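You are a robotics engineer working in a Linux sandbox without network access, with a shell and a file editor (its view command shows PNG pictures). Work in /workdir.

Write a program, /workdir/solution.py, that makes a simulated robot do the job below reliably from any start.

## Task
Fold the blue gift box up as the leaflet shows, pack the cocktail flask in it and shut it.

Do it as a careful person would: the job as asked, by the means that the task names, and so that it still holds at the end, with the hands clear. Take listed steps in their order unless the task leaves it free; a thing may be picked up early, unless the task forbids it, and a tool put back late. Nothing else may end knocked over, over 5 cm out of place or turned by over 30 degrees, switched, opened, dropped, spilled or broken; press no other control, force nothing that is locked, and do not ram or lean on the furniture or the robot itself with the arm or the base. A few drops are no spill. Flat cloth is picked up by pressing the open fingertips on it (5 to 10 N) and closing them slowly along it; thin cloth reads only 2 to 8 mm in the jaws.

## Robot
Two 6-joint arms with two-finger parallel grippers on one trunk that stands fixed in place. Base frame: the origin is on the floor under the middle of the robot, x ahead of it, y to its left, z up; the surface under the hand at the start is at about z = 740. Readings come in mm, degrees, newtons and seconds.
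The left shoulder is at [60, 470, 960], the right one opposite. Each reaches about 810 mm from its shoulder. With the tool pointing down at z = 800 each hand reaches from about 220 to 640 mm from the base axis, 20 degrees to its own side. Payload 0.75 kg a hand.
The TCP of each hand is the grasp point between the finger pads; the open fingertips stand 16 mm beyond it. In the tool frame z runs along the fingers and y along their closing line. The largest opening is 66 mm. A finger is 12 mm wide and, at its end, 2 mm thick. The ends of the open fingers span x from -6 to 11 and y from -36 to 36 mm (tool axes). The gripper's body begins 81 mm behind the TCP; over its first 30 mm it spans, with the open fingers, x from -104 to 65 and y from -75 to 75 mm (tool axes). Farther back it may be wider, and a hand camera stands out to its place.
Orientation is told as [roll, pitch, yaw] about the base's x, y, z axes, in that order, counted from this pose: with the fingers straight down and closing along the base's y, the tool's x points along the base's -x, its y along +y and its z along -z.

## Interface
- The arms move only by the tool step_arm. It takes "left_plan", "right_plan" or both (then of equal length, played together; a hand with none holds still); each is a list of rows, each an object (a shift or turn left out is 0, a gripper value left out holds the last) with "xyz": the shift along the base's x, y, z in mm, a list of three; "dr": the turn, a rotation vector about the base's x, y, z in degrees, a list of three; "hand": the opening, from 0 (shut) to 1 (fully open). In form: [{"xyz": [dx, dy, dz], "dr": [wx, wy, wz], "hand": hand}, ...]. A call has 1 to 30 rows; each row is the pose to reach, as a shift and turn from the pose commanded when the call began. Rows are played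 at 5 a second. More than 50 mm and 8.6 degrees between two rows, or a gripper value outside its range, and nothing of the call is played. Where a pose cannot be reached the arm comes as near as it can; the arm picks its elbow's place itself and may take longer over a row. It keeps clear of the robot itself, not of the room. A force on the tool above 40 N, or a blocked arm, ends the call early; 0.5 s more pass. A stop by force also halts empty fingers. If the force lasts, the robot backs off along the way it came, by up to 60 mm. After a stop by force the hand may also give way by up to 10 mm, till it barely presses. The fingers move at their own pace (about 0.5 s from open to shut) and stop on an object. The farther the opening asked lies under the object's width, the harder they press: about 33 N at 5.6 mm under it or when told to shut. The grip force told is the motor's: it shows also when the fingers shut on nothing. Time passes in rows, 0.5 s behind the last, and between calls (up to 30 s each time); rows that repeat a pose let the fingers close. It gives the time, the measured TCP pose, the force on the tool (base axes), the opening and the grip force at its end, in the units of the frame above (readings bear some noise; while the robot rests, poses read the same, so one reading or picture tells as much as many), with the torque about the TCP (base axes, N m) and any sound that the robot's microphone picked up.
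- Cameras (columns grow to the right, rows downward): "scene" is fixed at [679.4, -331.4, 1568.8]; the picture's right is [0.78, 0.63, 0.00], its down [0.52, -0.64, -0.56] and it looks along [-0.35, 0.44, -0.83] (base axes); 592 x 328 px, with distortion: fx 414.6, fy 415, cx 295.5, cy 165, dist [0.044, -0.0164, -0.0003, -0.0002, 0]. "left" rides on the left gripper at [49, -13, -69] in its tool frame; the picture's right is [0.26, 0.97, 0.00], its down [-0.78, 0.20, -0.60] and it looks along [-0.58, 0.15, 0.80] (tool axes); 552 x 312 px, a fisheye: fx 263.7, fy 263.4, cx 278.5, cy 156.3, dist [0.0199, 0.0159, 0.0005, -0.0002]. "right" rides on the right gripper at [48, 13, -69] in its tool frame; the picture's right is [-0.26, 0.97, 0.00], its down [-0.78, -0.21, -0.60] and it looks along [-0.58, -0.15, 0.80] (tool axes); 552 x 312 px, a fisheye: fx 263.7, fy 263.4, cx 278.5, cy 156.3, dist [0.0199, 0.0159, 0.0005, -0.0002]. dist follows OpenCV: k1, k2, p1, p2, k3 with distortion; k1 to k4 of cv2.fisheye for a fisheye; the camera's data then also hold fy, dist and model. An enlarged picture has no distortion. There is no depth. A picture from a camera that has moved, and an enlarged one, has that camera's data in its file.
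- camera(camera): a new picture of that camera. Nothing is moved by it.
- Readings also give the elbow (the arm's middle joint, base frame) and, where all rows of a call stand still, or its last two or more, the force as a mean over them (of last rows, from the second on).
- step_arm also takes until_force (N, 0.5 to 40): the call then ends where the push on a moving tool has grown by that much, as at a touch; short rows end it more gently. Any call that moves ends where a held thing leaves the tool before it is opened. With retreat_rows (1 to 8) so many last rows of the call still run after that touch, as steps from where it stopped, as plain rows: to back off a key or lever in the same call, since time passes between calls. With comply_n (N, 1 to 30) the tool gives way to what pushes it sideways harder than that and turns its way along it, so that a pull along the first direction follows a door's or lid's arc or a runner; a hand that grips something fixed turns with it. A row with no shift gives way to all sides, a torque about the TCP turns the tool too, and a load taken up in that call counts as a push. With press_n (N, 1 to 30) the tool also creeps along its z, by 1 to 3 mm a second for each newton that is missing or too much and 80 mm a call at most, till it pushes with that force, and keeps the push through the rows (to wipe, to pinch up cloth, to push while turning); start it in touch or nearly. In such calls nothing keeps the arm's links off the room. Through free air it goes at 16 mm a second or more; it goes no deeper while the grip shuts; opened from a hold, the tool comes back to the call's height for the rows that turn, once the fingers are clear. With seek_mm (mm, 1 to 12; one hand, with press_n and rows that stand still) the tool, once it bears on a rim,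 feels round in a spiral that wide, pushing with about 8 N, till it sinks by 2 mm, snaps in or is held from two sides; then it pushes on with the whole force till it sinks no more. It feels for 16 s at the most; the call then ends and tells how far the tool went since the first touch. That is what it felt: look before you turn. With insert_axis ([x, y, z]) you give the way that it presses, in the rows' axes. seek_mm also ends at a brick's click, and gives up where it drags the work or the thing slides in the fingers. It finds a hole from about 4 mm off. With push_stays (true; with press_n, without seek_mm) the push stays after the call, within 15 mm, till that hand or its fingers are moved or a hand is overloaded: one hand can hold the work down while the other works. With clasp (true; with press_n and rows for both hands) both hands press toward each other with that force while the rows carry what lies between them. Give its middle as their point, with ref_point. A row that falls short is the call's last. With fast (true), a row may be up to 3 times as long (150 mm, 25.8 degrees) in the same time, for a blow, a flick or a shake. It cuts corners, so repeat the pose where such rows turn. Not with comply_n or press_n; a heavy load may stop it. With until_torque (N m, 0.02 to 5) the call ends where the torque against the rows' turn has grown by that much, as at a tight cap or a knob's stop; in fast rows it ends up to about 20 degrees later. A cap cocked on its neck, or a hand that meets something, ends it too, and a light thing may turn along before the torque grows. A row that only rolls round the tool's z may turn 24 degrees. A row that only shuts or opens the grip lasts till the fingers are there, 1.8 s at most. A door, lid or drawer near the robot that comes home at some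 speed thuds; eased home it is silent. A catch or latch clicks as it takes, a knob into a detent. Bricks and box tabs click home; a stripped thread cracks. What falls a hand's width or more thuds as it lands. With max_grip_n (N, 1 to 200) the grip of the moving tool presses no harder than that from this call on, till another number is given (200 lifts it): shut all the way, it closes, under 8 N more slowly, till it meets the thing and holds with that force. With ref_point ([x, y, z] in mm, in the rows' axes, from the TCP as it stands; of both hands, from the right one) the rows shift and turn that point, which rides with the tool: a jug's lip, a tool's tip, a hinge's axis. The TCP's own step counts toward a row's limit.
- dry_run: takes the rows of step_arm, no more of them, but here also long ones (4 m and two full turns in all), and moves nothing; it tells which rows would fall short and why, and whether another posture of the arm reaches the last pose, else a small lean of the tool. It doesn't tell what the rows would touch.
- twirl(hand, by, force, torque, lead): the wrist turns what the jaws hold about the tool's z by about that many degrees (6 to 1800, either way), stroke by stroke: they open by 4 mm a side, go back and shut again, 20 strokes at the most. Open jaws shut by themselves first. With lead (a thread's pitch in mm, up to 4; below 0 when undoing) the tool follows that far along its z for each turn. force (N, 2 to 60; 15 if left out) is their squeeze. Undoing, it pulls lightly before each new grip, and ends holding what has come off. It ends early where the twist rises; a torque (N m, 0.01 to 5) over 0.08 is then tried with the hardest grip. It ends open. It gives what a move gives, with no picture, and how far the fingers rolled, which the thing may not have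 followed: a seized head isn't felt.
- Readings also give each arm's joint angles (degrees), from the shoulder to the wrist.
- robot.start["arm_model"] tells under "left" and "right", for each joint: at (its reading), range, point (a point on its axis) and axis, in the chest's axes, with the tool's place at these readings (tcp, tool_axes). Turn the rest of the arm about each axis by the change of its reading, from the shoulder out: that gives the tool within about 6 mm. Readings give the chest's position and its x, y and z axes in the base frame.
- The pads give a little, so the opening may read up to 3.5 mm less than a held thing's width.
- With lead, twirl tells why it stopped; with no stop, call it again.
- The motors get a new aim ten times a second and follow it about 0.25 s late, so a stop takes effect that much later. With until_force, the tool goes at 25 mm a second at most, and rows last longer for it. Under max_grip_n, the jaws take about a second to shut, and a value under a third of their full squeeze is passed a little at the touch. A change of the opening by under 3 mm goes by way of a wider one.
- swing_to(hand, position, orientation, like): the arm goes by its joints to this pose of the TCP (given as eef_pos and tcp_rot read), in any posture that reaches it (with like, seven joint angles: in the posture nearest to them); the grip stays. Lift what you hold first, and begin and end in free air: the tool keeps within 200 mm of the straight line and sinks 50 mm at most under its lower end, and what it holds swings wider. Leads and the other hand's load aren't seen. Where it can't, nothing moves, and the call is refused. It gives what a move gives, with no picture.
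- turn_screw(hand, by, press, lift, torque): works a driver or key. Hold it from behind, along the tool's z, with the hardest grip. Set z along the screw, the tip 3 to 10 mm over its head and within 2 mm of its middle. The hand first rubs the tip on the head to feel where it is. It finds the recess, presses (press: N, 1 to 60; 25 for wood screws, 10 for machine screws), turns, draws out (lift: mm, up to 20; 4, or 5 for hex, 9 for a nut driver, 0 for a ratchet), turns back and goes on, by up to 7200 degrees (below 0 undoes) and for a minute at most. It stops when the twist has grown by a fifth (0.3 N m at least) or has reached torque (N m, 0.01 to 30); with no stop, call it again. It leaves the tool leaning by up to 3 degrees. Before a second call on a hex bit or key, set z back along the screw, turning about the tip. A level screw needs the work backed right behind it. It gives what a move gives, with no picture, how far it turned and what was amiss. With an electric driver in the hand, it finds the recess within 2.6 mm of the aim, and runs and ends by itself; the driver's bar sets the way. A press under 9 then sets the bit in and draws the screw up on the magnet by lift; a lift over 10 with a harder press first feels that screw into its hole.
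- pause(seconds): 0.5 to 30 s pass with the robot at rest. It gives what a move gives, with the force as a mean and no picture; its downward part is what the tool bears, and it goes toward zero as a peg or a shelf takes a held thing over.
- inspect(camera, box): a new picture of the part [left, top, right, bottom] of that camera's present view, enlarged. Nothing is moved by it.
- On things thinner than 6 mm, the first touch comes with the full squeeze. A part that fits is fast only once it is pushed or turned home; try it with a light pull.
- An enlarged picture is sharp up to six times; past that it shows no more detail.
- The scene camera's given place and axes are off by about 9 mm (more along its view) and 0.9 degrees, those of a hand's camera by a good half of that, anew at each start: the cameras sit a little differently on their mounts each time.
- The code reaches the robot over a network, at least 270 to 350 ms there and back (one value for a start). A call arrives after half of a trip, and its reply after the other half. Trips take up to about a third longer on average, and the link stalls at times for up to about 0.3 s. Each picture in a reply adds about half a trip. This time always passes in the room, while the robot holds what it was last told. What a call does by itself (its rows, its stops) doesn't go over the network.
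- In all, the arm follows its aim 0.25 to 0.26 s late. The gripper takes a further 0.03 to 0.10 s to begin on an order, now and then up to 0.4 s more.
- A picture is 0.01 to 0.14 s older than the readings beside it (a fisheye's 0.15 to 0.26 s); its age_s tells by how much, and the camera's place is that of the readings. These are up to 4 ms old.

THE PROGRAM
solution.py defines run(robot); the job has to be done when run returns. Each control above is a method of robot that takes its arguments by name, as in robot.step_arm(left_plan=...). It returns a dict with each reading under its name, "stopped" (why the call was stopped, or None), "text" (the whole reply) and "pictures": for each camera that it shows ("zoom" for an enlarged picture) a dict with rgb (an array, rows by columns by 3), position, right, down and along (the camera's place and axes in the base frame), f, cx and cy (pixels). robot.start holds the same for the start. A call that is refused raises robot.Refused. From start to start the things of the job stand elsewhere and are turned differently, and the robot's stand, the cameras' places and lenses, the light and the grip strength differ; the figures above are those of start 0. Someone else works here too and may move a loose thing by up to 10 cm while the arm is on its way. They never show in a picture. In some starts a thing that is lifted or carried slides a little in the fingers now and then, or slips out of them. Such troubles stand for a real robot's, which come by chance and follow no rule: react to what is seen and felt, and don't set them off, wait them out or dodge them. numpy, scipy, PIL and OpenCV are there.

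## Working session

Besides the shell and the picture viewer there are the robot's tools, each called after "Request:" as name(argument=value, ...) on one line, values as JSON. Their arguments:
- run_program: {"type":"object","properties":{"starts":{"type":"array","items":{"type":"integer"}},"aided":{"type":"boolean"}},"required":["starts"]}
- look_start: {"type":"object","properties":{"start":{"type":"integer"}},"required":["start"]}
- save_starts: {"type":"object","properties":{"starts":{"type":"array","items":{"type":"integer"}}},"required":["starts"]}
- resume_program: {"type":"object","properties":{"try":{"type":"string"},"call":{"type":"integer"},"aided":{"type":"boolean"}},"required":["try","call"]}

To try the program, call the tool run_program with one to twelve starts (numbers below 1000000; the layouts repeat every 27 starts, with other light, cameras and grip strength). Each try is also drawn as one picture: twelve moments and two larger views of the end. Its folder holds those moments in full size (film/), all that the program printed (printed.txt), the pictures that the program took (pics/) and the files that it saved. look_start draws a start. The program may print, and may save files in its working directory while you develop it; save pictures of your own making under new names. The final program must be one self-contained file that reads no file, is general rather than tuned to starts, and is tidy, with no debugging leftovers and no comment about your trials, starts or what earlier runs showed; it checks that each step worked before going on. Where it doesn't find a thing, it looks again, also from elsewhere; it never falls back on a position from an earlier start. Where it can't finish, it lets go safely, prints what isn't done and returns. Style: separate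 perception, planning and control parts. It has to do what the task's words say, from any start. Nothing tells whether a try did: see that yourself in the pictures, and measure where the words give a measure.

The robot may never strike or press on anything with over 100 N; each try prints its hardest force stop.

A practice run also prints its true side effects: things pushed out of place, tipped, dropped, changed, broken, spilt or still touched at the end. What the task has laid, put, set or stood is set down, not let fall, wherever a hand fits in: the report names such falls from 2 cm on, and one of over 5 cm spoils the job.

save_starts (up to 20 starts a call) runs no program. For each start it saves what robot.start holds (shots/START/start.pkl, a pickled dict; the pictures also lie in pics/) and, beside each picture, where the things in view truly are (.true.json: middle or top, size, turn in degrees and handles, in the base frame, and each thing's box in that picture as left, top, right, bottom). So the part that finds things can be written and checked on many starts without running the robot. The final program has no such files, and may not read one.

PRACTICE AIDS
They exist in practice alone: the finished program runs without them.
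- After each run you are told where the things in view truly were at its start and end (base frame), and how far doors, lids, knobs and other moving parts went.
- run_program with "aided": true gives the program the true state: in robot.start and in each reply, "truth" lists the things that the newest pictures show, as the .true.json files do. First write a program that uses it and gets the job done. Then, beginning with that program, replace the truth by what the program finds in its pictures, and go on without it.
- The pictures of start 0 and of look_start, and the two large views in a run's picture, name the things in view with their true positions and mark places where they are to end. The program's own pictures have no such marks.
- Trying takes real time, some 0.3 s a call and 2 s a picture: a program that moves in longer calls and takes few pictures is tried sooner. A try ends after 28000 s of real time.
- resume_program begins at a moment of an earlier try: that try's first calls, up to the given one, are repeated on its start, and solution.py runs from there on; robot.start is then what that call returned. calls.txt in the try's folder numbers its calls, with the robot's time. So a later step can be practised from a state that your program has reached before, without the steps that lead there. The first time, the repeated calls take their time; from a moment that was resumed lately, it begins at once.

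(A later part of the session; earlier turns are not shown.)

```bash
cd /workdir && cat src/e_job.py
```

```text
# ----------------------------------------------------------------------------
# The job
# ----------------------------------------------------------------------------
def stance(frame, lean_x, lean_y, azimuth):
    """Tool axes for a hand leaning towards the box's X and Y, its camera side towards the azimuth."""
    z = -vec(np.tan(np.radians(lean_x)), np.tan(np.radians(lean_y)), 1)
    return frame.axes @ tool_axes(z, x=vec(cosd(azimuth), sind(azimuth), 0))


def clearance(hand, ways, things, bend=1, enough=10.0):
    """The least room (mm, or degrees of a joint) that the arm has along the waypoints."""
    q, room = posture(hand, ways[0].tip, ways[0].axes, bend), enough
    for way in ways:
        q = None if q is None else inverse(hand, way.tip, way.axes, q)
        if q is None or joint_room(q) < -3:
            return -99.0
        shape = Shape(hand, q, way.gap or 0)
        body = shape.points[(shape.points - shape.tip) @ shape.axes[:, 2] < -30]
        room = min(room, body[:, 2].min() - TABLE_Z - 3, shape.distance_to_robot() - 10, shape.distance(things),
                   joint_room(q) + 3)
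    return room


class Job:
    def __init__(self, robot):
        self.rig = Rig(robot)
        self.arms = self.rig.arms
        self.move = self.rig.move
        self.box = None

    def things(self):
        return self.box.points()

    def raised(self, box=None, without=()):
        points = (box or self.box).points([name for name in PANELS if name not in without])
        return points[points[:, 2] > TABLE_Z + 8]

    def best(self, hand, stances, tips, gap, things):
        """The first of the stances that leaves enough room at all these tips, or else the roomiest."""
        options = [stance(self.box.frame, *s) for s in stances]
        rooms = [clearance(hand, [Way(tip, axes, gap) for tip in tips], things) for axes in options]
        self.note("stance %s %s" % (stances[int(np.argmax(rooms))], np.round(rooms)))
        return options[int(np.argmax(rooms))]

    def go(self, hand, way, bend=1):
        self.rig.travel(hand, way, self.things(), bend, max_grip_n=200)

    def park(self, hand):
        self.go(hand, Way(vec(300, 290 * SIDE[hand], 930), tool_axes(-UP, x=vec(-1, 0, 0))))

    def back_off(self, hand, distance=60.0, gap=None):
        tip, axes = self.arms[hand].goal
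        self.move({hand: [Way(tip), Way(tip + 6 * UP), Way(tip + 6 * UP - distance * axes[:, 2], gap=gap)]})

    def press(self, hand, point, axes, gap, force):
        """Set the fingertips on the card and press."""
        self.go(hand, Way(point + 10 * UP - 60 * axes[:, 2], axes, gap))
        self.move({hand: Way(point + 11 * UP)}, free=[hand])
        self.move({hand: [Way(point + UP), Way(point + UP, push=-force * UP, rest=True, rows=2)]}, step=6)
        self.arms[hand].seat = self.arms[hand].tip

    def hold(self, hand, x, y, stances, force=18.0):
        point = self.box.frame(x, y, CARD)
        self.press(hand, point, self.best(hand, stances, [point], 0, self.raised()), 0, force)

    def slide(self, hand, target, spot, stances, gap=MAX_GAP):
        """Press two fingertips on the card and take the box along to a new place."""
        start = self.box.frame.params()
        frames = [Frame(*p) for p in np.linspace(start, target.params(), int(abs(target.heading - start[2]) / 8) + 2)]
        ends = [(f, self.raised(self.box.changed(frame=f))) for f in (frames[0], frames[-1])]
        best = max(stances, key=lambda s: min(clearance(hand, [Way(f(*spot, CARD), stance(f, *s), gap)], things)
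                                              for f, things in ends))
        self.press(hand, frames[0](*spot, CARD), stance(frames[0], *best), gap, 10)
        self.move({hand: [Way(f(*spot, CARD + 1), stance(f, *best), push=-10 * UP) for f in frames[1:]]}, step=15)
        self.note("slid", hand)
        self.move({hand: Way(push=-3 * UP, rows=3)})
        self.note("eased", hand)
        self.back_off(hand)

    def pinch(self, hand, name, x, roll, squeeze=9.0, tilt=38.0, bend=1, force=24.0, spare=4.0):
        """Lift a flat flap: one finger presses before its crease, the other takes its edge up."""
        arm, panel, frame = self.arms[hand], PANELS[name], self.box.frame
        hinge, out = frame(x, panel.hinge[1], 0), frame.dir(panel.outward)
        length = 54.5 if name.endswith("wall top") else panel.length

        def way(lean, along, z, span=MAX_GAP, force=0.0, **more):
            axes = tool_axes(-out * sind(lean) - UP * cosd(lean), y=out * roll)
            inner = hinge + along * out + z * UP
            return Way(inner + axes[:, 1] * roll * span / 2, axes, push=-force * UP, at=inner, **more)

        def pressed():
            return (arm.tip - arm.pose[1][:, 1] * roll * arm.gap / 2 - hinge) @ out

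        inner = length + spare - MAX_GAP
        self.go(hand, way(3, inner, 66, gap=MAX_GAP), bend)
        self.move({hand: way(3, inner, 22)}, free=[hand])
        self.move({hand: way(3, inner, 7)}, free=[hand])
        self.move({hand: [way(2.3, inner, 4), way(2, inner, 2.5, rest=True),
                          way(2, inner, 2.5, force=force, rest=True, rows=3)]}, step=4)
        self.note("down %.1f" % pressed(), hand)
        self.move({hand: way(2, inner + 1, 2.5, 63, force, gap=40, rest=True, rows=5)}, max_grip_n=squeeze)
        self.note("shut %.1f %.0f" % (pressed(), self.rig.reply[hand + "_finger_force"]), hand)
        inner = pressed()
        for lean in (3, 10, 18, 28, 40, tilt):
            self.move({hand: way(-lean, inner, 3, arm.gap - 0.5, force * (1 - lean / 150))}, swivel=2.5)
            self.note("tilt %d %.1f" % (lean, pressed()), hand)
            if arm.gap < 41 or lean >= tilt:
                break
        span = arm.gap
        self.move({hand: [way(-lean, inner, 5, span, gap=span + 3.5, rows=2), way(-lean, inner, 14, span, gap=MAX_GAP),
                          way(-lean / 2, inner, 70, span)]}, max_grip_n=200)
        self.note("let go")

    def fold_wall(self, wall, peak, seconds):
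        """Take the wall by its left ear and fold it well past upright, since the crease springs back."""
        hand, ear, name, sx = "left", "left %s ear" % wall, wall + " wall", 1 if wall == "back" else -1
        bend, box = sx, self.box
        turns = (0, 20, 40, 60, 80, 90, 100, 110, 120, 130, 140, 160)
        ears = ((55, 38, 28, 18, 12, -5, -22, -38, -48, -55, -60, -62) if sx > 0 else
                (50, 40, 28, 15, 0, -15, -25, -30, -30, -30, -30, -30))

        def way(angle, back=0.0, below=0.0, ear_angle=None, **more):
            axes, origin = box.changed({name: angle, ear: np.interp(angle, turns, ears) if ear_angle is None
                                        else ear_angle}).placement(ear)
            z = -vec(sx * sind(30), cosd(30), 0)
            tip = vec(sx * 84.5, 103, CARD / 2 - below) - back * z
            return Way(axes @ tip + origin, axes @ tool_axes(z, y=-sx * UP), **more)

        self.go(hand, way(0, 60, 5, gap=56), bend)
        self.move({hand: way(0, 25, 5)}, free=[hand])
        self.move({hand: way(0, 8, 3)}, step=10)
        self.note("in", hand)
        self.move({hand: way(0, 0, 0, gap=0, rows=5)})
        self.note("gripped", hand)
        self.move({hand: [way(a) for a in np.linspace(0, peak, 28)[1:]] + [way(peak, rest=True)]})
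        self.note("peak", hand)
        self.rig.call("pause", seconds=seconds)
        self.note("held", hand)
        loose = 0.6 * ears[-1]
        self.move({hand: [way(a, ear_angle=np.interp(a, (95, peak), (loose, np.interp(peak, turns, ears))))
                          for a in np.linspace(peak, 86, 12)[1:]]})
        self.note("back", hand)
        self.move({hand: [way(86, ear_angle=loose, gap=30, rows=2), way(86, 60, ear_angle=loose)]})
        self.note("off")

    def fold_ear(self, hand, wall, stances, peak=142.0):
        """Push an ear in with the fingertips, low and far from its crease, well past the right angle."""
        name = "%s %s ear" % (hand, wall)
        plans = [ear_plan(self.box, hand, wall, stance(self.box.frame, *s), peak) for s in stances]
        rooms = [plan_room(hand, plan, self.raised(without=[name])) for plan in plans]
        self.note("ear %s" % np.round(rooms))
        self.run(hand, plans[int(np.argmax(rooms))])

    def nudge_wall(self, hand, wall, stances):
        """Set a wall as upright as its crease will leave it."""
        things = self.raised(self.box.changed({wall + " wall": 102}))
        plans = [nudge_plan(self.box, hand, wall, stance(self.box.frame, *s)) for s in stances]
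        rooms = [plan_room(hand, plan, things) for plan in plans]
        self.note("nudge %s" % np.round(rooms))
        self.run(hand, plans[int(np.argmax(rooms))])

    def run(self, hand, plan):
        self.go(hand, plan[0][1][0])
        for name, ways in plan[1:]:
            self.move({hand: ways}, step=12, free=[hand] * (name == "near"))
            self.note(name, hand)

    def roll_side(self, hand, options):
        """Raise the side flap, curl it over the ears and squeeze it until its tab is in the slot."""
        things = self.raised(without=[name for name in PANELS if name.startswith(hand) and "wing" not in name])
        plans = [side_plan(self.box, hand, *option) for option in options]
        rooms = [plan_room(hand, plan, things) for plan in plans]
        self.note("side %s" % np.round(rooms))
        self.run(hand, plans[int(np.argmax(rooms))])


def plan_room(hand, plan, things, enough=10.0):
    return clearance(hand, [way for _, ways in plan for way in ways], things, enough=enough)


def ear_plan(box, hand, wall, axes, peak):
    s, inward, frame = SIDE[hand], 1 if wall == "front" else -1, box.frame
    slant = 16 * cosd(box.angles[wall + " wall"])

    def way(x, y, z=17.0, **more):
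        return Way(frame(inward * (x - slant - 51.5), s * (85 + y), z), axes, 0, **more)

    def on_ear(angle, **more):
        c, n = cosd(angle), sind(angle)
        push = (1.2 + angle / 120) * frame.dir(inward * c, -s * n, -0.6 * (angle > 60))
        return way(34 * n - 5 * c, 34 * c + 5 * n, push=push, **more)

    behind = -24 + 46 * sind(min(box.angles["%s %s ear" % (hand, wall)], 0))
    start, end = way(behind, 36), way(30, 28)
    return [("start", [Way(start.tip - 45 * axes[:, 2], axes, 0)]), ("near", [start]),
            ("half", [way(-8, 37), way(8, 37)] + [on_ear(a) for a in (40, 55, 70)]),
            ("in", [on_ear(a) for a in np.linspace(80, peak, 7)]),
            ("held", [on_ear(peak, rest=True, rows=20)]),
            ("off", [on_ear(a) for a in (peak - 20, 100)] + [end, Way(end.tip - 45 * axes[:, 2], axes, 0)])]


def nudge_plan(box, hand, wall, axes):
    """The front wall is pushed near its end, the back wall by the lid's wing."""
    inward, y, z, far, near = (1, 74, 24, -32, -7) if wall == "front" else (-1, 106, 112, -58, -4)

    def way(x, **more):
        return Way(box.frame(inward * (x - 51.5), SIDE[hand] * y, z), axes, 0, **more)

    back = Way(way(far).tip - 50 * axes[:, 2], axes, 0)
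    return [("start", [back]), ("near", [way(far)]),
            ("pushed", [way(near - 8), way(near, push=box.frame.dir(inward, 0, 0), rows=4)]),
            ("off", [way(near - 12, rows=3), way(far), back])]


def side_plan(box, hand, x, lean_x, azimuth):
    s, frame = SIDE[hand], box.frame
    outer, top, inner = (hand + " " + part for part in ("outer wall", "wall top", "inner wall"))

    def on_flap(rise, bend, curl, reach=30):
        return box.changed({outer: rise, top: bend, inner: curl}).place(inner, (x, s * (146.1 + reach), -0.5))

    def at(y, z):
        return frame(x, s * y, z)

    def way(point, lean, span, finger, push=(0, 0), **more):
        """The outer (1) or the inner (-1) fingertip is at the point."""
        axes = frame.axes @ turn((-s * lean, 0, 0)) @ stance(Frame(0, 0, 0), lean_x * (1 - lean / 80), 0, azimuth)
        across = axes[:, 1] * np.sign(axes[:, 1] @ frame.dir(0, s, 0))
        return Way(point - finger * across * span / 2, axes, span, frame.dir(0, s * push[0], push[1]), **more)

    def astride(y_in, z_in, y_out, z_out, push):
        lean = np.degrees(np.arctan2(z_in - z_out, y_out - y_in))
        return way(at(y_out, z_out), lean, np.hypot(y_out - y_in, z_in - z_out), 1, push)

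    last = way(at(90, 22), 0, 9, 1)
    return [("start", [way(at(225, 45), 52, 66, 1)]),
            ("near", [way(at(207, 11), 52, 66, 1)]),
            ("under", [way(at(170, 8), 52, 66, 1)]),
            ("half", [way(on_flap(*a, 27), 50, 66, 1, (-1.5, 1)) for a in ((5, 3, 36), (20, 6, 43), (40, 8, 47))]),
            ("up", [way(on_flap(*a, 28), 42, 66, 1, (-2, -1)) for a in ((58, 9, 50), (75, 10, 52), (90, 10, 54))]),
            ("wait", [way(on_flap(90, 10, 54, 28), 42, 66, 1, (-2, -1), rest=True, rows=10)]),
            ("loose", [way(on_flap(*a, 28), 48, 66, 1) for a in ((70, 8, 45), (50, 5, 36), (35, 3, 28))]),
            ("behind", [way(at(170, 105), 44, 66, 1), way(at(175, 75), 40, 18, -1), way(at(155, 42), 38, 18, -1)]),
            ("up again", [way(on_flap(*a, 8), 36, 18, -1, (-2, 0))
                          for a in ((42, 4, 28), (55, 5, 31), (70, 6, 34), (82, 7, 36), (91, 8, 38))]),
            ("bend", [way(on_flap(92, b, 46, 9), 32, 18, -1, (-4, -6)) for b in (18, 30)]),
            ("bend", [way(on_flap(91, 48, 50, 9), 24, 18, -1, (-3, -9))]),
            ("bend", [way(on_flap(90, 66, 54, 9), 16, 18, -1, (-2, -10))]),
            ("bend", [way(at(90, 44), 6, 18, 1, (-1, -10), rows=2)]),
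            ("down", [way(at(90, 36), 2, 18, 1, (0, -8), rows=2)]),
            ("down", [way(at(90, 32), 0, 11, 1, (0, -10), rows=2)]),
            ("down", [way(at(90, 22), 0, 11, 1, (0, -10), rows=3)]),
            ("squeezed", [Way(last.tip, last.axes, 0, rows=5)]),
            ("off", [Way(last.tip, last.axes, 26, rows=3), Way(last.tip - 60 * last.axes[:, 2], last.axes, 26)])]
```

```bash
cd /workdir && cat src/b1_box.py src/c_ctrl.py devtools.py dev.py solution.py
```

```text
# ----------------------------------------------------------------------------
# The box: panels in the box frame (X towards the lid, Y to the left, z up)
# ----------------------------------------------------------------------------
CARD = 3.0


class Panel:
    """A flat panel, hinged to its parent along the line through `hinge` across `outward`."""

    def __init__(self, parent, hinge, outward, length, outline):
        self.parent, self.length = parent, length
        self.hinge, self.outward = vec(*hinge, CARD / 2), vec(*outward, 0)
        self.outline = np.array(outline, float)
        (x0, y0), (x1, y1) = self.outline.min(0), self.outline.max(0)
        grid = np.array([(x, y) for x in np.linspace(x0, x1, int((x1 - x0) / 12) + 2)
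                         for y in np.linspace(y0, y1, int((y1 - y0) / 12) + 2)])
        inside = [cv2.pointPolygonTest(self.outline.astype("f4"), tuple(p), True) > -1 for p in grid]
        flat = np.vstack([grid[inside], self.outline])
        self.points = np.c_[flat, np.full(len(flat), CARD / 2)]


def mirrored(half):
    return half + [(x, -y) for x, y in half[::-1] if y]


def make_panels():
    panels = {
        "base": Panel(None, (0, 0), (1, 0), 0, mirrored([(51.5, 88.3), (-51.5, 88.3)])),
        "front wall": Panel("base", (-51.5, 0), (-1, 0), 50.5, mirrored(
            [(-51.5, 85), (-102, 85), (-102, 10.7), (-96.5, 9.2), (-92.7, 5.3), (-91.3, 0)])),
        "back wall": Panel("base", (51.5, 0), (1, 0), 51, mirrored([(51.5, 85), (102.6, 85)])),
        "lid": Panel("back wall", (102.6, 0), (1, 0), 99.4, mirrored([(102.6, 77.3), (202, 77.3)])),
        "tuck flap": Panel("lid", (202, 0), (1, 0), 44.7, mirrored(
            [(202, 72), (226, 72), (234, 70.7), (240.5, 66.5), (245, 60), (246.7, 52)])),
    }
    ear = [(55, 85), (55, 127.5), (59, 131.5), (84.5, 131.5), (99, 107), (100.5, 85)]
    wing = [(104.8, 77.3), (106, 84), (110, 91), (116, 98.5), (124.5, 105.5), (147.5, 118.5), (181, 118.5),
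            (195.5, 77.3)]
    for side, s in SIDE.items():
        def add(name, parent, x, y, length, outline):
            panels[side + " " + name] = Panel(parent, (x, s * y), (0, s), length, [(a, s * b) for a, b in outline])

        add("front ear", "front wall", -72, 85, 46.5, [(-x, y) for x, y in ear])
        add("back ear", "back wall", 72, 85, 46.5, ear)
        add("lid wing", "lid", 164, 77.3, 41.2, wing)
        add("outer wall", "base", 0, 88.3, 51.2, [(53, 88.3), (53, 139.5), (-53, 139.5), (-53, 88.3)])
        add("wall top", side + " outer wall", 0, 139.5, 6.6,
            [(48.7, 139.5), (48.4, 146.1), (-48.4, 146.1), (-48.7, 139.5)])
        add("inner wall", side + " wall top", 0, 146.1, 47.9,
            [(48.4, 146.1), (45.5, 194), (10, 194), (8.5, 196.5), (-8.5, 196.5), (-10, 194), (-45.5, 194),
             (-48.4, 146.1)])
    return panels


PANELS = make_panels()


class Box:
    """Where the box lies and how far each crease is folded (degrees)."""

    def __init__(self, frame, angles=None):
        self.frame = frame
        self.angles = dict.fromkeys(PANELS, 0.0)
        self.angles.update(angles or {})

    def changed(self, angles=None, frame=None):
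        return Box(frame or self.frame, {**self.angles, **(angles or {})})

    def placement(self, name):
        """Rotation and shift that take a panel from the flat blank to where it is."""
        panel = PANELS[name]
        if panel.parent is None:
            return self.frame.axes, self.frame.origin
        axes, origin = self.placement(panel.parent)
        fold = turn(self.angles[name] * vec(panel.outward[1], -panel.outward[0], 0))
        return axes @ fold, origin + axes @ (panel.hinge - fold @ panel.hinge)

    def place(self, name, points):
        axes, origin = self.placement(name)
        return np.asarray(points, float) @ axes.T + origin

    def points(self, names=PANELS):
        return np.vstack([self.place(name, PANELS[name].points) for name in names])


# ----------------------------------------------------------------------------
# Control: arms that follow true fingertip poses in spite of offsets and friction
# ----------------------------------------------------------------------------
FRICTION = np.radians([0.16, 0.78, 0.39, 0.18, 0.18, 0.2])
STIFFNESS = 1000.0 * vec(90, 240, 250, 25, 70, 12)
SAG = np.radians([0.0, -2.25, -1.65, -9.0, -4.0, 0.0]) / 1000.0
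ROWS_PER_CALL = 30


class Trouble(Exception):
    """A step did not work."""


class Way:
    """A waypoint: true fingertip pose, finger gap (mm) and the force (N) to push with.

    The force acts at the point `at`. With `rest` the command no longer leads the joints' friction."""

    def __init__(self, tip=None, axes=None, gap=None, push=(0, 0, 0), at=None, rest=False, rows=1):
        self.tip, self.axes, self.gap, self.rest, self.rows = tip, axes, gap, rest, rows
        self.push = np.r_[push, np.zeros(3) if at is None else np.cross(at - tip, push)]


def rows_between(hand, first, second):
    """How many rows the robot needs from one set of joint angles to another."""
    (a, a_axes), (b, b_axes) = forward(hand, first), forward(hand, second)
    return 1 + int(max(np.linalg.norm(b - a) / 46.0, np.linalg.norm(turn_of(b_axes @ a_axes.T)) / 8.3))


class Arm:
    def __init__(self, hand):
        self.hand = hand
        self.offset = np.zeros(6)
        self.bias = np.zeros(6)
        self.slip = np.zeros(6)
        self.push = np.zeros(6)
        self.q = self.gap = self.command = self.goal = self.q_goal = self.q_command = self.seat = None
        self.sure = False

    def read(self, reply):
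        q = np.radians(np.delete(reply[self.hand + "_joint angles"], 2))
        q[[0, 3, 5]] *= -SIDE[self.hand]
        axes = from_rpy(reply[self.hand + "_tcp_rot"])
        self.read_pose = np.asarray(reply[self.hand + "_eef_pos"]) + TIP * axes[:, 2], axes
        tip, model_axes = forward(self.hand, q)
        weight = vec(1, 1, 1, 60, 60, 60)
        error = np.r_[self.read_pose[0] - TIP * axes[:, 2] - tip + TIP * model_axes[:, 2],
                      np.radians(turn_of(axes @ model_axes.T))] * weight
        jac = jacobian(self.hand, q) * weight[:, None]
        self.q = q + np.linalg.solve(jac.T @ jac + 60.0 ** 2 * np.eye(6), jac.T @ error)
        self.gap = reply[self.hand + "_finger_gap"]
        self.force = np.asarray(reply[self.hand + "_ft_force"])

    @property
    def pose(self):
        return forward(self.hand, self.q + self.offset)

    @property
    def tip(self):
        return self.pose[0]

    @property
    def shape(self):
        return Shape(self.hand, self.q + self.offset, self.gap)

    def restart(self, command=None):
        """Forget the goal, after the robot has set the commanded pose itself."""
        self.sure = command is not None
        self.command = command or self.read_pose
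        self.q_command = inverse(self.hand, *self.command, self.q)
        self.goal, self.q_goal = self.pose, self.q.copy()
        self.push = np.zeros(6)
        self.slip = np.clip((self.q_command - self.q - self.sag(self.q)) / FRICTION, -1, 1)

    def sag(self, q):
        jac = jacobian(self.hand, q)
        centre = -125.0 * forward(self.hand, q)[1][:, 2]
        return -SAG * (jac[2] + np.cross(jac[3:].T, centre)[:, 2]) + self.bias

    def joints_for(self, tip, axes, near):
        q = inverse(self.hand, tip, axes, near + self.offset)
        if q is None or np.any(q - self.offset < JOINT_MIN) or np.any(q - self.offset > JOINT_MAX):
            raise Trouble("the %s arm cannot reach %s" % (self.hand, np.round(tip)))
        return q - self.offset

    def commands(self, rows, free):
        """Joint commands for rows of (tip, axes, gap, push), led by friction, sag and load."""
        out, last, slip = [], self.q if free else self.q_goal, self.slip
        for tip, axes, gap, push, lead, joints in rows:
            q = self.joints_for(tip, axes, last) if joints is None else joints - self.offset
            load = jacobian(self.hand, q).T @ push / STIFFNESS
            slip = lead * np.clip(slip + (q - last) / (0.08 * FRICTION), -1, 1)
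            out.append((q + self.sag(q) + load + slip * FRICTION, q, slip, gap))
            last = q
        return out

    def learn(self, q_before):
        """Update the joint bias from a move through free air."""
        lead = self.q_command - self.q - self.sag(self.q)
        moved = (self.q - q_before) * self.slip > np.radians(0.12)
        rest = lead - np.clip(lead, -FRICTION, FRICTION)
        self.bias += np.where(moved, 0.6 * (lead - self.slip * FRICTION), 0.8 * rest)

    def load(self):
        """Joint torques (N mm) beyond friction that the arm exerts."""
        lead = self.q_command - self.q - self.sag(self.q)
        return (lead - np.clip(lead, -FRICTION, FRICTION)) * STIFFNESS


class Rig:
    """Both arms and the link to the robot."""

    def __init__(self, robot):
        self.robot = robot
        self.arms = {hand: Arm(hand) for hand in HANDS}
        self.sounds = []
        self.take(robot.start)
        for arm in self.arms.values():
            arm.restart()

    def take(self, reply):
        self.reply = reply
        if "left_eef_pos" in reply:
            for arm in self.arms.values():
                arm.read(reply)
        return reply

    def call(self, name, **arguments):
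        return self.take(getattr(self.robot, name)(**arguments))

    def swing(self, hand, joints):
        """Go by the joints, through free air, to true joint angles; this also fixes the commanded pose."""
        arm = self.arms[hand]
        q = joints - arm.offset
        command = forward(hand, q + arm.sag(q))
        angles = np.degrees(q)
        angles[[0, 3, 5]] *= -SIDE[hand]
        self.call("swing_to", hand=hand, position=(command[0] - TIP * command[1][:, 2]).tolist(),
                  orientation=to_rpy(command[1]).tolist(), like=np.insert(angles, 2, 0.0).tolist())
        arm.restart(None if self.reply["stopped"] else command)

    def rows_for(self, paths, step, swivel):
        rows = {hand: [] for hand in paths}
        state = {hand: (*self.arms[hand].goal, None, self.arms[hand].push) for hand in paths}
        for i in range(max(len(path) for path in paths.values())):
            legs, count = {}, 1
            for hand, path in paths.items():
                way, (tip, axes, gap, push) = path[min(i, len(path) - 1)], state[hand]
                state[hand] = (tip if way.tip is None else np.asarray(way.tip, float),
                               axes if way.axes is None else way.axes, way.gap, way.push)
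                shift, spin = state[hand][0] - tip, turn_of(state[hand][1] @ axes.T)
                legs[hand] = tip, axes, push, shift, spin, not way.rest
                count = max(count, way.rows if i < len(path) else 1, int(np.ceil(np.linalg.norm(shift) / step - 0.01)),
                            int(np.ceil(np.linalg.norm(spin) / swivel - 0.01)))
            for hand, (tip, axes, push, shift, spin, lead) in legs.items():
                for f in np.arange(1, count + 1) / count:
                    rows[hand].append((tip + f * shift, turn(f * spin) @ axes, state[hand][2],
                                       push + f * (state[hand][3] - push), lead, None))
        return rows

    def move(self, paths, step=25.0, swivel=5.0, free=(), **options):
        """Run both hands' waypoints together. `free` names the hands that touch nothing."""
        paths = {h: p if isinstance(p, list) else [p] for h, p in paths.items()}
        return self.play(self.rows_for(paths, step, swivel), free, **options)

    def play(self, rows, free, **options):
        """Send rows to the robot; False if it stopped on the way."""
        arms = [self.arms[hand] for hand in rows]
        commands = [arm.commands(rows[arm.hand], arm.hand in free) for arm in arms]
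        steps, last = [], [arm.q_command for arm in arms]
        for row in zip(*commands):
            count = max(rows_between(arm.hand, q, c[0]) for arm, q, c in zip(arms, last, row))
            steps += [[(q + (c[0] - q) * k / count, c[3]) for q, c in zip(last, row)] for k in range(1, count + 1)]
            last = [c[0] for c in row]
        before = [c[-2][1] if len(c) > 1 else arm.q for arm, c in zip(arms, commands)]
        for first in range(0, len(steps), ROWS_PER_CALL):
            part = steps[first:first + ROWS_PER_CALL]
            plans = {arm.hand + "_plan": [self.row(arm, *step[i]) for step in part] for i, arm in enumerate(arms)}
            reply = self.call("step_arm", **plans, **options)
            if reply["stopped"] or "out of reach" in reply["text"]:
                for arm in arms:
                    arm.restart()
                return False
            for arm, (q, _) in zip(arms, part[-1]):
                arm.q_command, arm.command = q, forward(arm.hand, q)
        for arm, path, q_before in zip(arms, commands, before):
            arm.goal, arm.push = rows[arm.hand][-1][:2], rows[arm.hand][-1][3]
            arm.q_goal, arm.slip = path[-1][1:3]
            if arm.hand in free and arm.sure:
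                arm.learn(q_before)
        return True

    def insist(self, hand, target, holder=None, times=2, most=10.0):
        """Aim beyond a target by as much as the soft joints of both arms fall short of it."""
        arm, aim = self.arms[hand], self.arms[hand].goal[0]
        for _ in range(times):
            miss = target - arm.tip + (0 if holder is None else (self.arms[holder].tip - self.arms[holder].seat))
            aim = aim + miss * min(1, most / (np.linalg.norm(miss) + 1e-6))
            self.move({hand: Way(aim, rows=2)})

    def travel(self, hand, way, things, bend=1, **options):
        """Go to a waypoint through free air, round the things and the other arm."""
        arm = self.arms[hand]
        if not arm.sure:
            self.swing(hand, arm.q + arm.offset)
        end = posture(hand, way.tip, way.axes, bend)
        gap = arm.gap if way.gap is None else way.gap
        line = None if end is None else plan_route(hand, arm.q_goal + arm.offset, end, gap,
                                                   self.arms[OTHER[hand]].shape, things)
        if line is None:
            raise Trouble("no free way for the %s arm to %s" % (hand, np.round(way.tip)))
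        if line[-1][4] * arm.q[4] < 0:
            straight = [i for i, q in enumerate(line) if abs(abs(q[4]) - BENT_WRIST) < 1e-6]
            self.follow(hand, line[:straight[0] + 1], None, **options)
            self.swing(hand, line[straight[-1]])
            line = line[straight[-1]:]
        self.follow(hand, line, way.gap, **options)

    def follow(self, hand, line, gap, **options):
        rows = [(*forward(hand, q), gap if 3 * i >= len(line) - 1 else None, np.zeros(6), True, q)
                for i, q in enumerate(line)]
        if not self.play({hand: rows}, [hand], **options):
            raise Trouble("the %s arm was stopped on its way" % hand)

    @staticmethod
    def row(arm, q, gap):
        tip, axes = forward(arm.hand, q)
        shift = tip - TIP * axes[:, 2] - arm.command[0] + TIP * arm.command[1][:, 2]
        row = {"xyz": shift.tolist(), "dr": turn_of(axes @ arm.command[1].T).tolist()}
        if gap is not None:
            row["hand"] = float(np.clip(gap / MAX_GAP, 0, 1))
        return row


CAL={25:([-0.33,0.92,-0.94,3.01,2.11,-2.1],[-0.95,-0.3,0.15,3.73,-0.64,3.24]),9:([1.22,-0.17,0.11,-4.5,-0.7,2.25],[-1.37,-0.16,-0.67,3.49,2.33,-0.33]),21:([0.62,0.06,0.02,-1.69,0.17,3.87],[0.77,0.01,-0.09,-1.29,-0.48,2.37])}
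def setcal(g,s):
    for h,o in zip(HANDS,CAL[s]): g.arms[h].offset=np.radians(o);g.arms[h].restart(g.arms[h].command)
def tangles(r): return {t['name'][14:]:t['now'] for t in r.get('truth',[]) if 'now' in t}
def tbox(r):
    for t in r.get('truth',[]):
        if t['name']=='blue gift box': return t
def tframe(r):
    t=tbox(r);return Frame(*t['centre'][:2],t['yaw']+90)
def short(r):
    t=tbox(r)
    return ' '.join(''.join(w[0] for w in k.split())+'=%.0f'%v for k,v in sorted({**KNOWN,**tangles(r)}.items()) if abs(v)>1.5)+(' box %.0f %.0f %.0f h%.0f t%.0f'%(*t['centre'],t['yaw']+90,t['tilt']) if t else '')
def log(g,h,B,tag=''):
    a=g.arms[h];L=g.reply
    print(tag,h[0],B.local(a.tip),'e',B.local(a.tip)-B.local(a.goal[0]),'F',(a.force@B.axes).round(),'g%.0f'%a.gap,short(L),*[l for l in L['text'].split('\n') if 'sound' in l or 'heard' in l or 'short' in l],L['stopped'] or '')
def zoom(g,P,size=120):
    c=SCENE[0];d=np.array(P)-c['position'];z=d@c['along'];u=c['cx']+c['f']*(d@c['right'])/z;v=c['cy']+c['f']*(d@c['down'])/z
    w=size/z*c['f'];hh=w*328/592
    u=np.clip(u,w,592-w);v=np.clip(v,hh,328-hh)
    return g.call('inspect',camera='scene',box=[int(u-w),int(v-hh),int(u+w),int(v+hh)])
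SCENE=[None]
LOG=[]
def rec(g):
    open('texts.txt','a').write('%s\n'%[l for l in g.reply['text'].split('\n') if not l.startswith(('left_','right_','chest'))][:6])
    for h,a in g.arms.items(): LOG.append(dict(h=h,q=a.q.copy(),qc=a.q_command.copy(),qg=a.q_goal.copy(),F=np.array(g.reply[h+'_ft_force']),T=np.array(g.reply[h+'_torque']),t=g.reply.get('t',0)))
    pickle.dump(LOG,open('log.pkl','wb'))

_move=Rig.play
def _rmove(g,*a,**k):
    r=_move(g,*a,**k)
    if r: rec(g)
    return r
Rig.play=_rmove

MID={'base':(0,0),'back wall':(77,0),'front wall':(-76.8,0),'lid':(152.3,0),'tuck flap':(224.3,0)}
for _n,_s in SIDE.items():
    for _k,_v in{'back ear':(75.6,107.15),'front ear':(-75.7,107.15),'inner wall':(0,170.9),'lid wing':(153.4,95.25),'outer wall':(0,114.05),'wall top':(0,142.9)}.items(): MID[_n+' '+_k]=(_v[0],_s*_v[1])
KNOWN={}
def tbx(r):
    KNOWN.update(tangles(r));F=tframe(r);T={t['name'][14:] or 'base':t['centre'] for t in r['truth'] if t['name'].startswith('blue') and 'centre' in t}
    b0=Box(Frame(0,0,0),KNOWN);ks=[k for k in T if k in MID]
    a=np.array([b0.place(k,(*MID[k],1.5))[:2] for k in ks]);b=np.array([T[k][:2] for k in ks],float)
    if len(ks)<4: return Box(F,KNOWN)
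    th=np.angle(((b-b.mean(0))@[1,1j]*np.conj((a-a.mean(0))@[1,1j])).sum())
    return Box(Frame(*(b.mean(0)-rot_z(th)[:2,:2]@a.mean(0)),np.degrees(th)),KNOWN)
import os
def save(g,name,extra=None):
    pickle.dump(dict(t=g.reply.get('t',0),arms={h:vars(a) for h,a in g.arms.items()},known=KNOWN,extra=extra),open('ck_%s.pkl'%name,'wb'));print('== %s t=%.1f'%(name,g.reply.get('t',0)))
def load(g,run,name):
    d=pickle.load(open(glob.glob('/workdir/runs/%s*/ck_%s.pkl'%(run,name))[0],'rb'));KNOWN.update(d['known'])
    for h,a in g.arms.items(): a.sure=True;vars(a).update(d['arms'][h])
    if type(g.robot).__name__=='Mock': g.robot.restore(g)
    return d['extra']
LAST=[];LONG={''.join(w[0] for w in k.split()):k for k in PANELS}
def _look(j): j.box=tbx(j.rig.reply)
def _note(j,t,h=None):
    g=j.rig;r=g.reply;F=tbx(r).frame if tbox(r) else j.box.frame;s=''
    if h: A=g.arms[h];s='%s e%s %.1f F%s g%.1f'%(F.local(A.tip),F.local(A.tip)-F.local(A.goal[0]),np.linalg.norm(turn_of(A.pose[1]@A.goal[1].T)),(A.force@F.axes).round(),A.gap);s+=' Q%s'%np.degrees(A.q-A.q_goal).round() if np.abs(A.q-A.q_goal).max()>.1 else ''
    now=short(r).split();ch=[w for w in now[:-6] if w not in LAST]+[w.split('=')[0]+'=0' for w in LAST if '=' in w and w.split('=')[0] not in [v.split('=')[0] for v in now] and abs(KNOWN.get(LONG.get(w.split('=')[0]),9))<=1]+(now[-6:] if now[-6:]!=LAST[-6:] else []);LAST[:]=now
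    print(t,s,*ch,r['stopped'] or '',*[l for l in r['text'].split('\n') if 'sound' in l or 'heard' in l or 'short' in l])
Job.look=_look;Job.note=_note
def calls(run,name):
    t=pickle.load(open(glob.glob('/workdir/runs/%s*/ck_%s.pkl'%(run,name))[0],'rb'))['t']
    return [l for l in open(glob.glob('/workdir/runs/%s*/calls.txt'%run)[0]) if abs(float(l.split()[1])-t)<.2]
def resume(robot,run,name,st=9):
    j=Job(robot);load(j.rig,run,name);SCENE[0]=pickle.load(open('/workdir/shots/%d/start.pkl'%st,'rb'))['pictures']['scene'];j.look();return j
L,R='left','right'
def expect(j,p,ang={}):
    r=j.rig.robot
    if type(r).__name__=='Mock': r.setbox(p or j.box.frame.params(),ang);j.rig.reply=r.reply()
    j.look()
import sys,pickle,glob
for _f in sorted(glob.glob('/workdir/src/*.py')): exec(compile(open(_f).read(),_f,'exec'))
np.set_printoptions(suppress=True,precision=1,linewidth=200)
exec(compile(open('/workdir/devtools.py').read(),'/workdir/devtools.py','exec'))
exec(open('/workdir/dev.py').read())
def run(robot):
    j=resume(robot,'043','lefts');g=j.rig;expect(j,(420,79,-3),{'back wall':76,'front wall':78,'left back ear':79,'left front ear':85,'left inner wall':27})
    j.nudge_wall(L,'back',[(lx,ly,-166) for lx in(0,10) for ly in(35,45)]);j.look()
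    j.nudge_wall(L,'front',[(lx,40,az) for lx in(0,-10) for az in (-166,-11)]);j.look();save(g,'nudged')
    j.roll_side(L,[(-15,-16,180),(-10,-18,180)]);save(g,'side')
```

```bash
cd /workdir && cat src/a_geom.py src/b2_space.py; tail -60 runs/048_start9/printed.txt; ls runs | tail -20; ls start0/pics
```

```text
from functools import lru_cache

import numpy as np
import cv2
from scipy.ndimage import map_coordinates
from scipy.optimize import least_squares
from scipy.spatial.distance import cdist
from scipy.spatial.transform import Rotation

# ----------------------------------------------------------------------------
# Geometry and kinematics (mm; angles in degrees unless they are joint angles)
# ----------------------------------------------------------------------------
HANDS = ("left", "right")
SIDE = {"left": 1, "right": -1}
OTHER = {"left": "right", "right": "left"}
TABLE_Z = 740.0
UP = np.array([0.0, 0.0, 1.0])
TIP = 16.0
MAX_GAP = 66.0
TOOL_DOWN = np.diag([-1.0, 1.0, -1.0])
FLANGE = np.array([[0.0, 0, 1], [0, 1, 0], [-1, 0, 0]])
JOINT_MIN = np.radians([-175, -104, 2, -175, -105, -175])
JOINT_MAX = np.radians([175, 70, 178, 175, 126, 175])
SAFE_MIN = np.radians([-165, -95, 24, -160, -98, -166])
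SAFE_MAX = np.radians([165, 66, 165, 160, 120, 166])
STRAIGHT_WRIST = np.radians(12)
UPPER_ARM, FOREARM, HAND_LENGTH = (59.55, 0.0, 300.0), 300.0, 199.8 + TIP


def vec(*values):
    return np.array(values, float)


def unit(v):
    v = np.asarray(v, float)
    return v / (np.linalg.norm(v) + 1e-12)


def sind(a):
    return np.sin(np.radians(a))


def cosd(a):
    return np.cos(np.radians(a))


def wrap(a):
    return (a + 180.0) % 360.0 - 180.0


def turn(rotvec):
    return cv2.Rodrigues(np.radians(np.asarray(rotvec, float)))[0]


def turn_of(matrix):
    return Rotation.from_matrix(matrix).as_rotvec(degrees=True)


def rot_x(a):
    c, s = np.cos(a), np.sin(a)
    return np.array([[1, 0, 0], [0, c, -s], [0, s, c]])


def rot_y(a):
    c, s = np.cos(a), np.sin(a)
    return np.array([[c, 0, s], [0, 1, 0], [-s, 0, c]])


def rot_z(a):
    c, s = np.cos(a), np.sin(a)
    return np.array([[c, -s, 0], [s, c, 0], [0, 0, 1]])


def from_rpy(rpy):
    return Rotation.from_euler("xyz", rpy, degrees=True).as_matrix() @ TOOL_DOWN


def to_rpy(axes):
    return Rotation.from_matrix(axes @ TOOL_DOWN).as_euler("xyz", degrees=True)


def tool_axes(z, x=None, y=None):
    """Tool axes with the fingers along z and the x or y axis near the given one."""
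    z = unit(z)
    x = unit(np.cross(y, z)) if x is None else unit(x - z * (z @ x))
    return np.stack([x, np.cross(z, x), z], 1)


def shoulder_of(hand):
    return vec(60.0, 470.0 * SIDE[hand], 960.0)


def chain(hand, q):
    """Elbow, wrist, fingertip, tool axes and the six joint axes."""
    waist = rot_z(q[0])
    upper = waist @ rot_y(q[1])
    fore = upper @ rot_y(q[2] - np.pi / 2)
    pitched = fore @ rot_x(q[3]) @ rot_y(q[4])
    axes = pitched @ rot_x(q[5]) @ FLANGE
    elbow = shoulder_of(hand) + upper @ UPPER_ARM
    wrist = elbow + FOREARM * fore[:, 0]
    joints = np.array([waist[:, 2], upper[:, 1], fore[:, 1], fore[:, 0], pitched[:, 1], pitched[:, 0]])
    return elbow, wrist, wrist + HAND_LENGTH * axes[:, 2], axes, joints


def forward(hand, q):
    """Pose of the point midway between the fingertips."""
    return chain(hand, q)[2:4]


def jacobian(hand, q):
    elbow, wrist, tip, _, joints = chain(hand, q)
    origins = np.array([shoulder_of(hand)] * 2 + [elbow] + [wrist] * 3)
    return np.vstack([np.cross(joints, tip - origins).T, joints.T])


def inverse(hand, tip, axes, near):
    """Joint angles (elbow up) for a fingertip pose, nearest to `near`; None if out of reach."""
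    d = tip - HAND_LENGTH * axes[:, 2] - shoulder_of(hand)
    upper, span = np.linalg.norm(UPPER_ARM), np.linalg.norm(d)
    if not 60.0 < span < upper + FOREARM - 0.5:
        return None
    kink = np.arctan2(UPPER_ARM[0], UPPER_ARM[2])
    q0 = np.arctan2(d[1], d[0])
    q1 = (np.arctan2(np.hypot(d[0], d[1]), d[2]) - kink
          - np.arccos((upper ** 2 + span ** 2 - FOREARM ** 2) / (2 * upper * span)))
    q2 = np.pi + kink - np.arccos((upper ** 2 + FOREARM ** 2 - span ** 2) / (2 * upper * FOREARM))
    m = (rot_z(q0) @ rot_y(q1 + q2 - np.pi / 2)).T @ axes @ FLANGE.T
    options = []
    for s in (1, -1):
        q = vec(q0, q1, q2, np.arctan2(s * m[1, 0], -s * m[2, 0]),
                s * np.arccos(np.clip(m[0, 0], -1, 1)), np.arctan2(s * m[0, 1], s * m[0, 2]))
        options.append(near + (q - near + np.pi) % (2 * np.pi) - np.pi)
    return min(options, key=lambda q: np.abs(q - near).sum())


class Frame:
    """A frame lying on the table: x, y and heading."""

    def __init__(self, x, y, heading):
        self.origin = vec(x, y, TABLE_Z)
        self.heading = float(heading)
        self.axes = rot_z(np.radians(heading))

    def __call__(self, *p):
        return self.origin + self.dir(*p)

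    def dir(self, *p):
        return (np.asarray(p[0], float) if len(p) == 1 else vec(*p)) @ self.axes.T

    def local(self, p):
        return (np.asarray(p) - self.origin) @ self.axes

    def params(self):
        return vec(self.origin[0], self.origin[1], self.heading)


# ----------------------------------------------------------------------------
# Free space: the shape of the arms and what they must keep clear of
# ----------------------------------------------------------------------------
HAND_BLOCKS = [((-20, -76, -118), (30, 76, -94)), ((38, -24, -112), (66, 24, -84)),
               ((-115, -26, -160), (-62, 26, -116)), ((-70, -30, -150), (30, 30, -116)),
               ((-28, -34, -235), (28, 34, -118))]
ROBOT_BLOCKS = [((-400, -700, 855), (182, 700, 915)), ((-400, -150, 0), (120, 150, 855))]
ARM_RADIUS = 34.0
BENT_WRIST = np.radians(25)


def hand_blocks(gap):
    """The hand as blocks in its tool axes, from the point between the fingertips."""
    blocks = list(HAND_BLOCKS)
    for near, far in ((0, 8), (8, 18), (18, 30), (30, 46), (46, 66), (66, 94)):
        inner, outer = gap / 2 + 0.08 * near, gap / 2 + min(2 + 0.42 * far, 26)
        width = min(5.5 + 0.32 * far, 28)
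        blocks += [((-width, inner, -far), (width, outer, -near)), ((-width, -outer, -far), (width, -inner, -near))]
    return np.array(blocks, float)


@lru_cache(None)
def hand_points(gap):
    points = []
    for low, high in hand_blocks(gap):
        lines = [np.linspace(a, b, int((b - a) / 30) + 2) for a, b in zip(low, high)]
        points.append(np.stack(np.meshgrid(*lines), -1).reshape(-1, 3))
    return np.vstack(points)


def block_distance(points, blocks):
    blocks = np.asarray(blocks, float)
    beyond = np.maximum(blocks[:, 0] - points[:, None], points[:, None] - blocks[:, 1])
    return float((np.linalg.norm(np.maximum(beyond, 0), axis=2) + np.minimum(beyond.max(2), 0)).min())


class Shape:
    """The room that an arm takes up at true joint angles q."""

    def __init__(self, hand, q, gap):
        elbow, wrist, self.tip, self.axes, _ = chain(hand, q)
        self.gap = 6 * int(round(gap / 6))
        self.spine = np.linspace(wrist, elbow, 9)
        self.points = self.tip + hand_points(self.gap) @ self.axes.T

    def distance(self, points, limit=60.0):
        """Distance to a cloud of points, up to `limit`."""
        if not len(points):
            return limit
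        limit = min(limit, cdist(points, self.spine).min() - ARM_RADIUS)
        local = (points - self.tip) @ self.axes
        near = local[np.all(np.abs(local - (-25, 0, -118)) < vec(90, 76, 118) + max(limit, 0), axis=1)]
        return min(limit, block_distance(near, hand_blocks(self.gap))) if len(near) else limit

    def distance_to_arm(self, other):
        return min(self.distance(other.points), other.distance(self.points),
                   cdist(self.spine, other.spine).min() - 2 * ARM_RADIUS)

    def distance_to_robot(self):
        return min(block_distance(self.points, ROBOT_BLOCKS), block_distance(self.spine, ROBOT_BLOCKS) - ARM_RADIUS)

    def height(self):
        return self.points[:, 2].min() - TABLE_Z


def posture(hand, tip, axes, bend=1):
    """True joint angles for a pose, the wrist bent down (1) or up (-1), well within all limits; or None."""
    q = inverse(hand, tip, axes, vec(0, 0, 1.5, 0, 1.2, 0))
    if q is None:
        return None
    if q[4] * bend < 0:
        q[3:] = q[3] + np.pi, -q[4], q[5] + np.pi
    q[[3, 5]] = (q[[3, 5]] + np.pi) % (2 * np.pi) - np.pi
    return q if joint_room(q) > 0 else None


def joint_room(q):
    """Degrees to the nearest joint limit or to the straight wrist."""
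    return np.degrees(min((q - SAFE_MIN).min(), (SAFE_MAX - q).min(), abs(q[4]) - STRAIGHT_WRIST))


def joint_line(hand, start, end, step=38.0, swivel=7.0):
    """Joint angles from start (left out) to end, a row of the robot apart."""
    if start[4] * end[4] < 0 and np.abs(end - start)[[0, 1, 2, 3, 5]].max() > 1e-9:
        before, after = (start + (end - start) * start[4] / (start[4] - end[4]) for _ in range(2))
        before[4], after[4] = np.sign(start[4]) * BENT_WRIST, np.sign(end[4]) * BENT_WRIST
        return joint_line(hand, start, before) + joint_line(hand, before, after) + joint_line(hand, after, end)
    poses = [forward(hand, q) for q in np.linspace(start, end, 7)]
    pace = max(max(np.linalg.norm(b[0] - a[0]) / step, np.linalg.norm(turn_of(b[1] @ a[1].T)) / swivel)
               for a, b in zip(poses, poses[1:]))
    count = max(6 * pace, np.degrees(np.abs(end - start).max()) / 12)
    return list(np.linspace(start, end, int(count) + 2)[1:])


def plan_route(hand, start, end, gap, other, things):
    """A way in joint space that keeps clear of the other arm, the robot, the table and the things."""
    def room(q):
        shape = Shape(hand, q, gap)
        return vec(shape.height(), shape.distance_to_robot(), shape.distance_to_arm(other), shape.distance(things))

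    def shifted(q, shift):
        tip, axes = forward(hand, q)
        found = posture(hand, tip + shift, axes, np.sign(q[4]))
        return q if found is None or np.abs(found - q).max() > 1.2 else found

    wanted = vec(30, 15, 30, 22)
    ends = [(forward(hand, q)[0], np.minimum(room(q) - 2.0, wanted)) for q in (start, end)]

    def clear(q):
        tip = forward(hand, q)[0]
        least = np.min([need + 0.1 * max(np.linalg.norm(tip - at) - 30, 0) for at, need in ends] + [wanted], 0)
        return np.all(room(q) >= least)

    homeward = unit((shoulder_of(hand) - forward(hand, end)[0]) * (0, 1, 0))
    routes = [[]] + [[shifted(start, a * UP + b * homeward), shifted(end, a * UP + b * homeward)]
                     for a, b in ((35, 0), (70, 0), (40, 70), (120, 40), (70, 140), (190, 100))]
    rng = np.random.default_rng(0)
    for _ in range(120):
        vias = [shifted(q, rng.uniform((-60, -90, 0), (90, 90, 200)) + 50 * homeward) for q in (start, end)]
        middle = (vias[0] + vias[1]) / 2 + rng.normal(0, 0.25, 6) - vec(0, 0.2, 0, 0, 0, 0)
        middle[4] = np.sign(end[4]) * max(middle[4] * np.sign(end[4]), 1.2 * BENT_WRIST)
        routes.append([vias[0], np.clip(middle, SAFE_MIN, SAFE_MAX), vias[1]])
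    for vias in routes:
        stops = [start] + vias + [end]
        line = [q for a, b in zip(stops, stops[1:]) for q in joint_line(hand, a, b)]
        if all(clear(q) for q in line[::3] + line[1::3] + line[2::3]):
            return line
    return None


nudge [10. 10. 10. 10.]  bw=74 fw=78 lbe=79 lfe=85 liw=27 box 420 79 741 h-3 t0 
near [109.3 103.6 112.7] e[-0.1 -2.3  0.7] 0.2 F[-9.  2.  2.] g0.0 
pushed [ 57.  109.4 111. ] e[ 1.2  3.3 -1. ] 0.8 F[ 9. -2. -4.] g0.0 bw=80 llw=33 l=4 rlw=-8 
off [110.5 136.5 151.6] e[ 0.8  1.7 -1.4] 0.4 F[ 2. -1. -5.] g0.0 bw=68 llw=14 l=0 
nudge [-0.  0.  2.  1.]  
near [-83.1  75.3  24.4] e[0.4 1.4 0.4] 0.2 F[-3.  3.  3.] g0.0 
pushed [-57.5  75.   24.1] e[1.  1.1 0.1] 0.3 F[-7.  3.  3.] g0.0 fw=90 
off [-89.4 107.1  63.2] e[0.7 1.3 1.2] 0.2 F[ 4. -3. -7.] g0.0 fw=84 
== nudged t=322.7
side [7. 7.]  
near [-15.3 185.7  36.6] e[-0.3 -1.  -0.4] 0.2 F[-5.  2.  4.] g66.1 
under [-15.1 148.8  34.1] e[-0.1 -0.9  0.1] 0.4 F[-4.  1.  4.] g66.1 
half [-13.1 108.   94.2] e[ 1.8 -2.6  2.5] 0.6 F[ 2.  1. -6.] g66.1 liw=42 low=42 lwt=7 
up [-14.2  36.5  97.6] e[ 0.7 -2.1  2.3] 0.3 F[-5.  6.  4.] g66.1 fw=83 lbe=91 lfe=91 liw=49 low=91 lwt=10 
wait [-14.3  36.   97.9] e[ 0.5 -2.6  2.5] 0.2 F[-4.  3.  1.] g66.1 lfe=92 
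loose [-14.5 125.3  83.7] e[ 0.3 -1.5 -0.5] 0.3 F[ 2. -1.  3.] g66.1 lbe=79 lfe=85 liw=28 low=49 
behind [-14.  160.7  36.2] e[ 0.7 -1.6 -0.3] 0.3 F[-5.  2.  4.] g17.9 
up again [-14.1  87.6  61. ] e[ 0.6 -1.9  0.1] 0.3 F[-7.  6.  4.] g17.6 lbe=94 lfe=102 liw=36 low=92 lwt=7 
bend [-14.1  81.4  57.4] e[ 0.8 -1.2  0.1] 0.3 F[-5.  7. 10.] g18.2 fw=82 lbe=99 lfe=126 liw=51 low=94 lwt=20 
bend [-14.1  80.5  56.2] e[ 0.7 -1.3  2.3] 0.7 F[1. 3. 4.] g18.2 lbe=101 lfe=128 liw=53 lwt=30 
bend [-14.3  79.1  51.2] e[ 0.7 -3.3  1.1] 0.7 F[-3.  4. 13.] g18.5 lbe=104 lfe=112 liw=56 low=93 lwt=56 
bend [-16.1  80.   42.6] e[-1.4 -1.4 -2.3] 0.7 F[-2.  1. 11.] g19.0 bw=67 lbe=89 lfe=89 liw=101 low=88 lwt=41 box 419 79 741 h-3 t0 
down [-14.9  78.9  40. ] e[-0.1 -2.5  3.7] 0.4 F[-6.  5. 20.] g19.9 liw=106 low=89 lwt=39 box 420 79 741 h-3 t0 
down [-15.1  79.3  40. ] e[ 0.  -5.6  8. ] 1.3 F[-9.  8. 24.] g18.8 liw=109 lwt=37 
down [-15.7  78.9  40.2] e[0. 0. 0.] 0.0 F[-2.  3.  4.] g19.0 lbe=90 lwt=36 stopped in row 3 (left hand): the force on the tool passed its limit at 43 N (the readings are from after the stop); the commanded pose is now the measured one
squeezed [-15.1  79.   40.7] e[ 4.9 -7.8 18.7] 2.2 F[-9.  6. 21.] g19.0 lbe=89 liw=111 lwt=34 box 422 77 741 h-5 t0 
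off [-24.5  85.   87.3] e[ 3.1 -5.3  7.6] 1.3 F[ 5. -6. -4.] g25.8 bw=68 lbe=79 lfe=85 liw=64 low=53 lwt=27 box 417 75 741 h-2 t0 
== side t=360.2
029_start25
030_start9
031_start9
032_start9
033_start9
034_start9
035_start9
036_start9
037_start9
038_start9
039_start9
040_start9
041_start9
042_start9
043_start9
044_start9
045_start9
046_start9
047_start9
048_start9
000_left.json
000_left.png
000_right.json
000_right.png
000_scene.json
000_scene.png
```

View /workdir/start0/pics/000_scene.png

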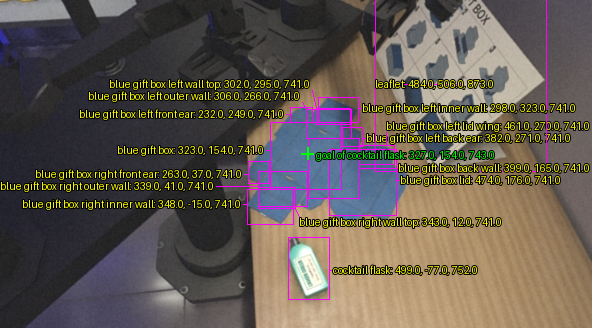

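```bash
cd /workdir && ls runs/048_start9 runs/048_start9/film runs/048_start9/pics | head -60; ls runs/00*/pics | head -60; cat shots/9/*.true.json 2>/dev/null | head -c 3000; ls shots/9 shots/9/pics
```

```text
runs/048_start9:
calls.txt
ck_nudged.pkl
ck_side.pkl
film
film.png
log.pkl
printed.txt
solution.py
texts.txt

runs/048_start9/film:
00_299s.png
01_299s.png
02_316s.png
03_316s.png
04_316s.png
05_333s.png
06_333s.png
07_351s.png
08_351s.png
09_351s.png
10_360s.png
11_360s.png
runs/003_start1/pics:
000_left.json
000_left.png
000_right.json
000_right.png
000_scene.json
000_scene.png
001_zoom.json
001_zoom.png
002_zoom.json
002_zoom.png
003_zoom.json
003_zoom.png
004_zoom.json
004_zoom.png
005_zoom.json
005_zoom.png
006_zoom.json
006_zoom.png

runs/004_start18/pics:
000_left.json
000_left.png
000_right.json
000_right.png
000_scene.json
000_scene.png
002_zoom.json
002_zoom.png
003_zoom.json
003_zoom.png
004_zoom.json
004_zoom.png
005_zoom.json
005_zoom.png

runs/004_start23/pics:
000_left.json
000_left.png
000_right.json
000_right.png
000_scene.json
000_scene.png
001_zoom.json
001_zoom.png
002_zoom.json
002_zoom.png
003_zoom.json
003_zoom.png
004_zoom.json
004_zoom.png
005_zoom.json
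005_zoom.png
006_zoom.json
006_zoom.png
007_zoom.json
007_zoom.png
008_zoom.json
008_zoom.png
009_zoom.json
shots/9:
pics
start.pkl

shots/9/pics:
000_left.json
000_left.png
000_left.true.json
000_right.json
000_right.png
000_right.true.json
000_scene.json
000_scene.png
000_scene.true.jsonls: cannot access 'runs/048_start9/pics': No such file or directory
```

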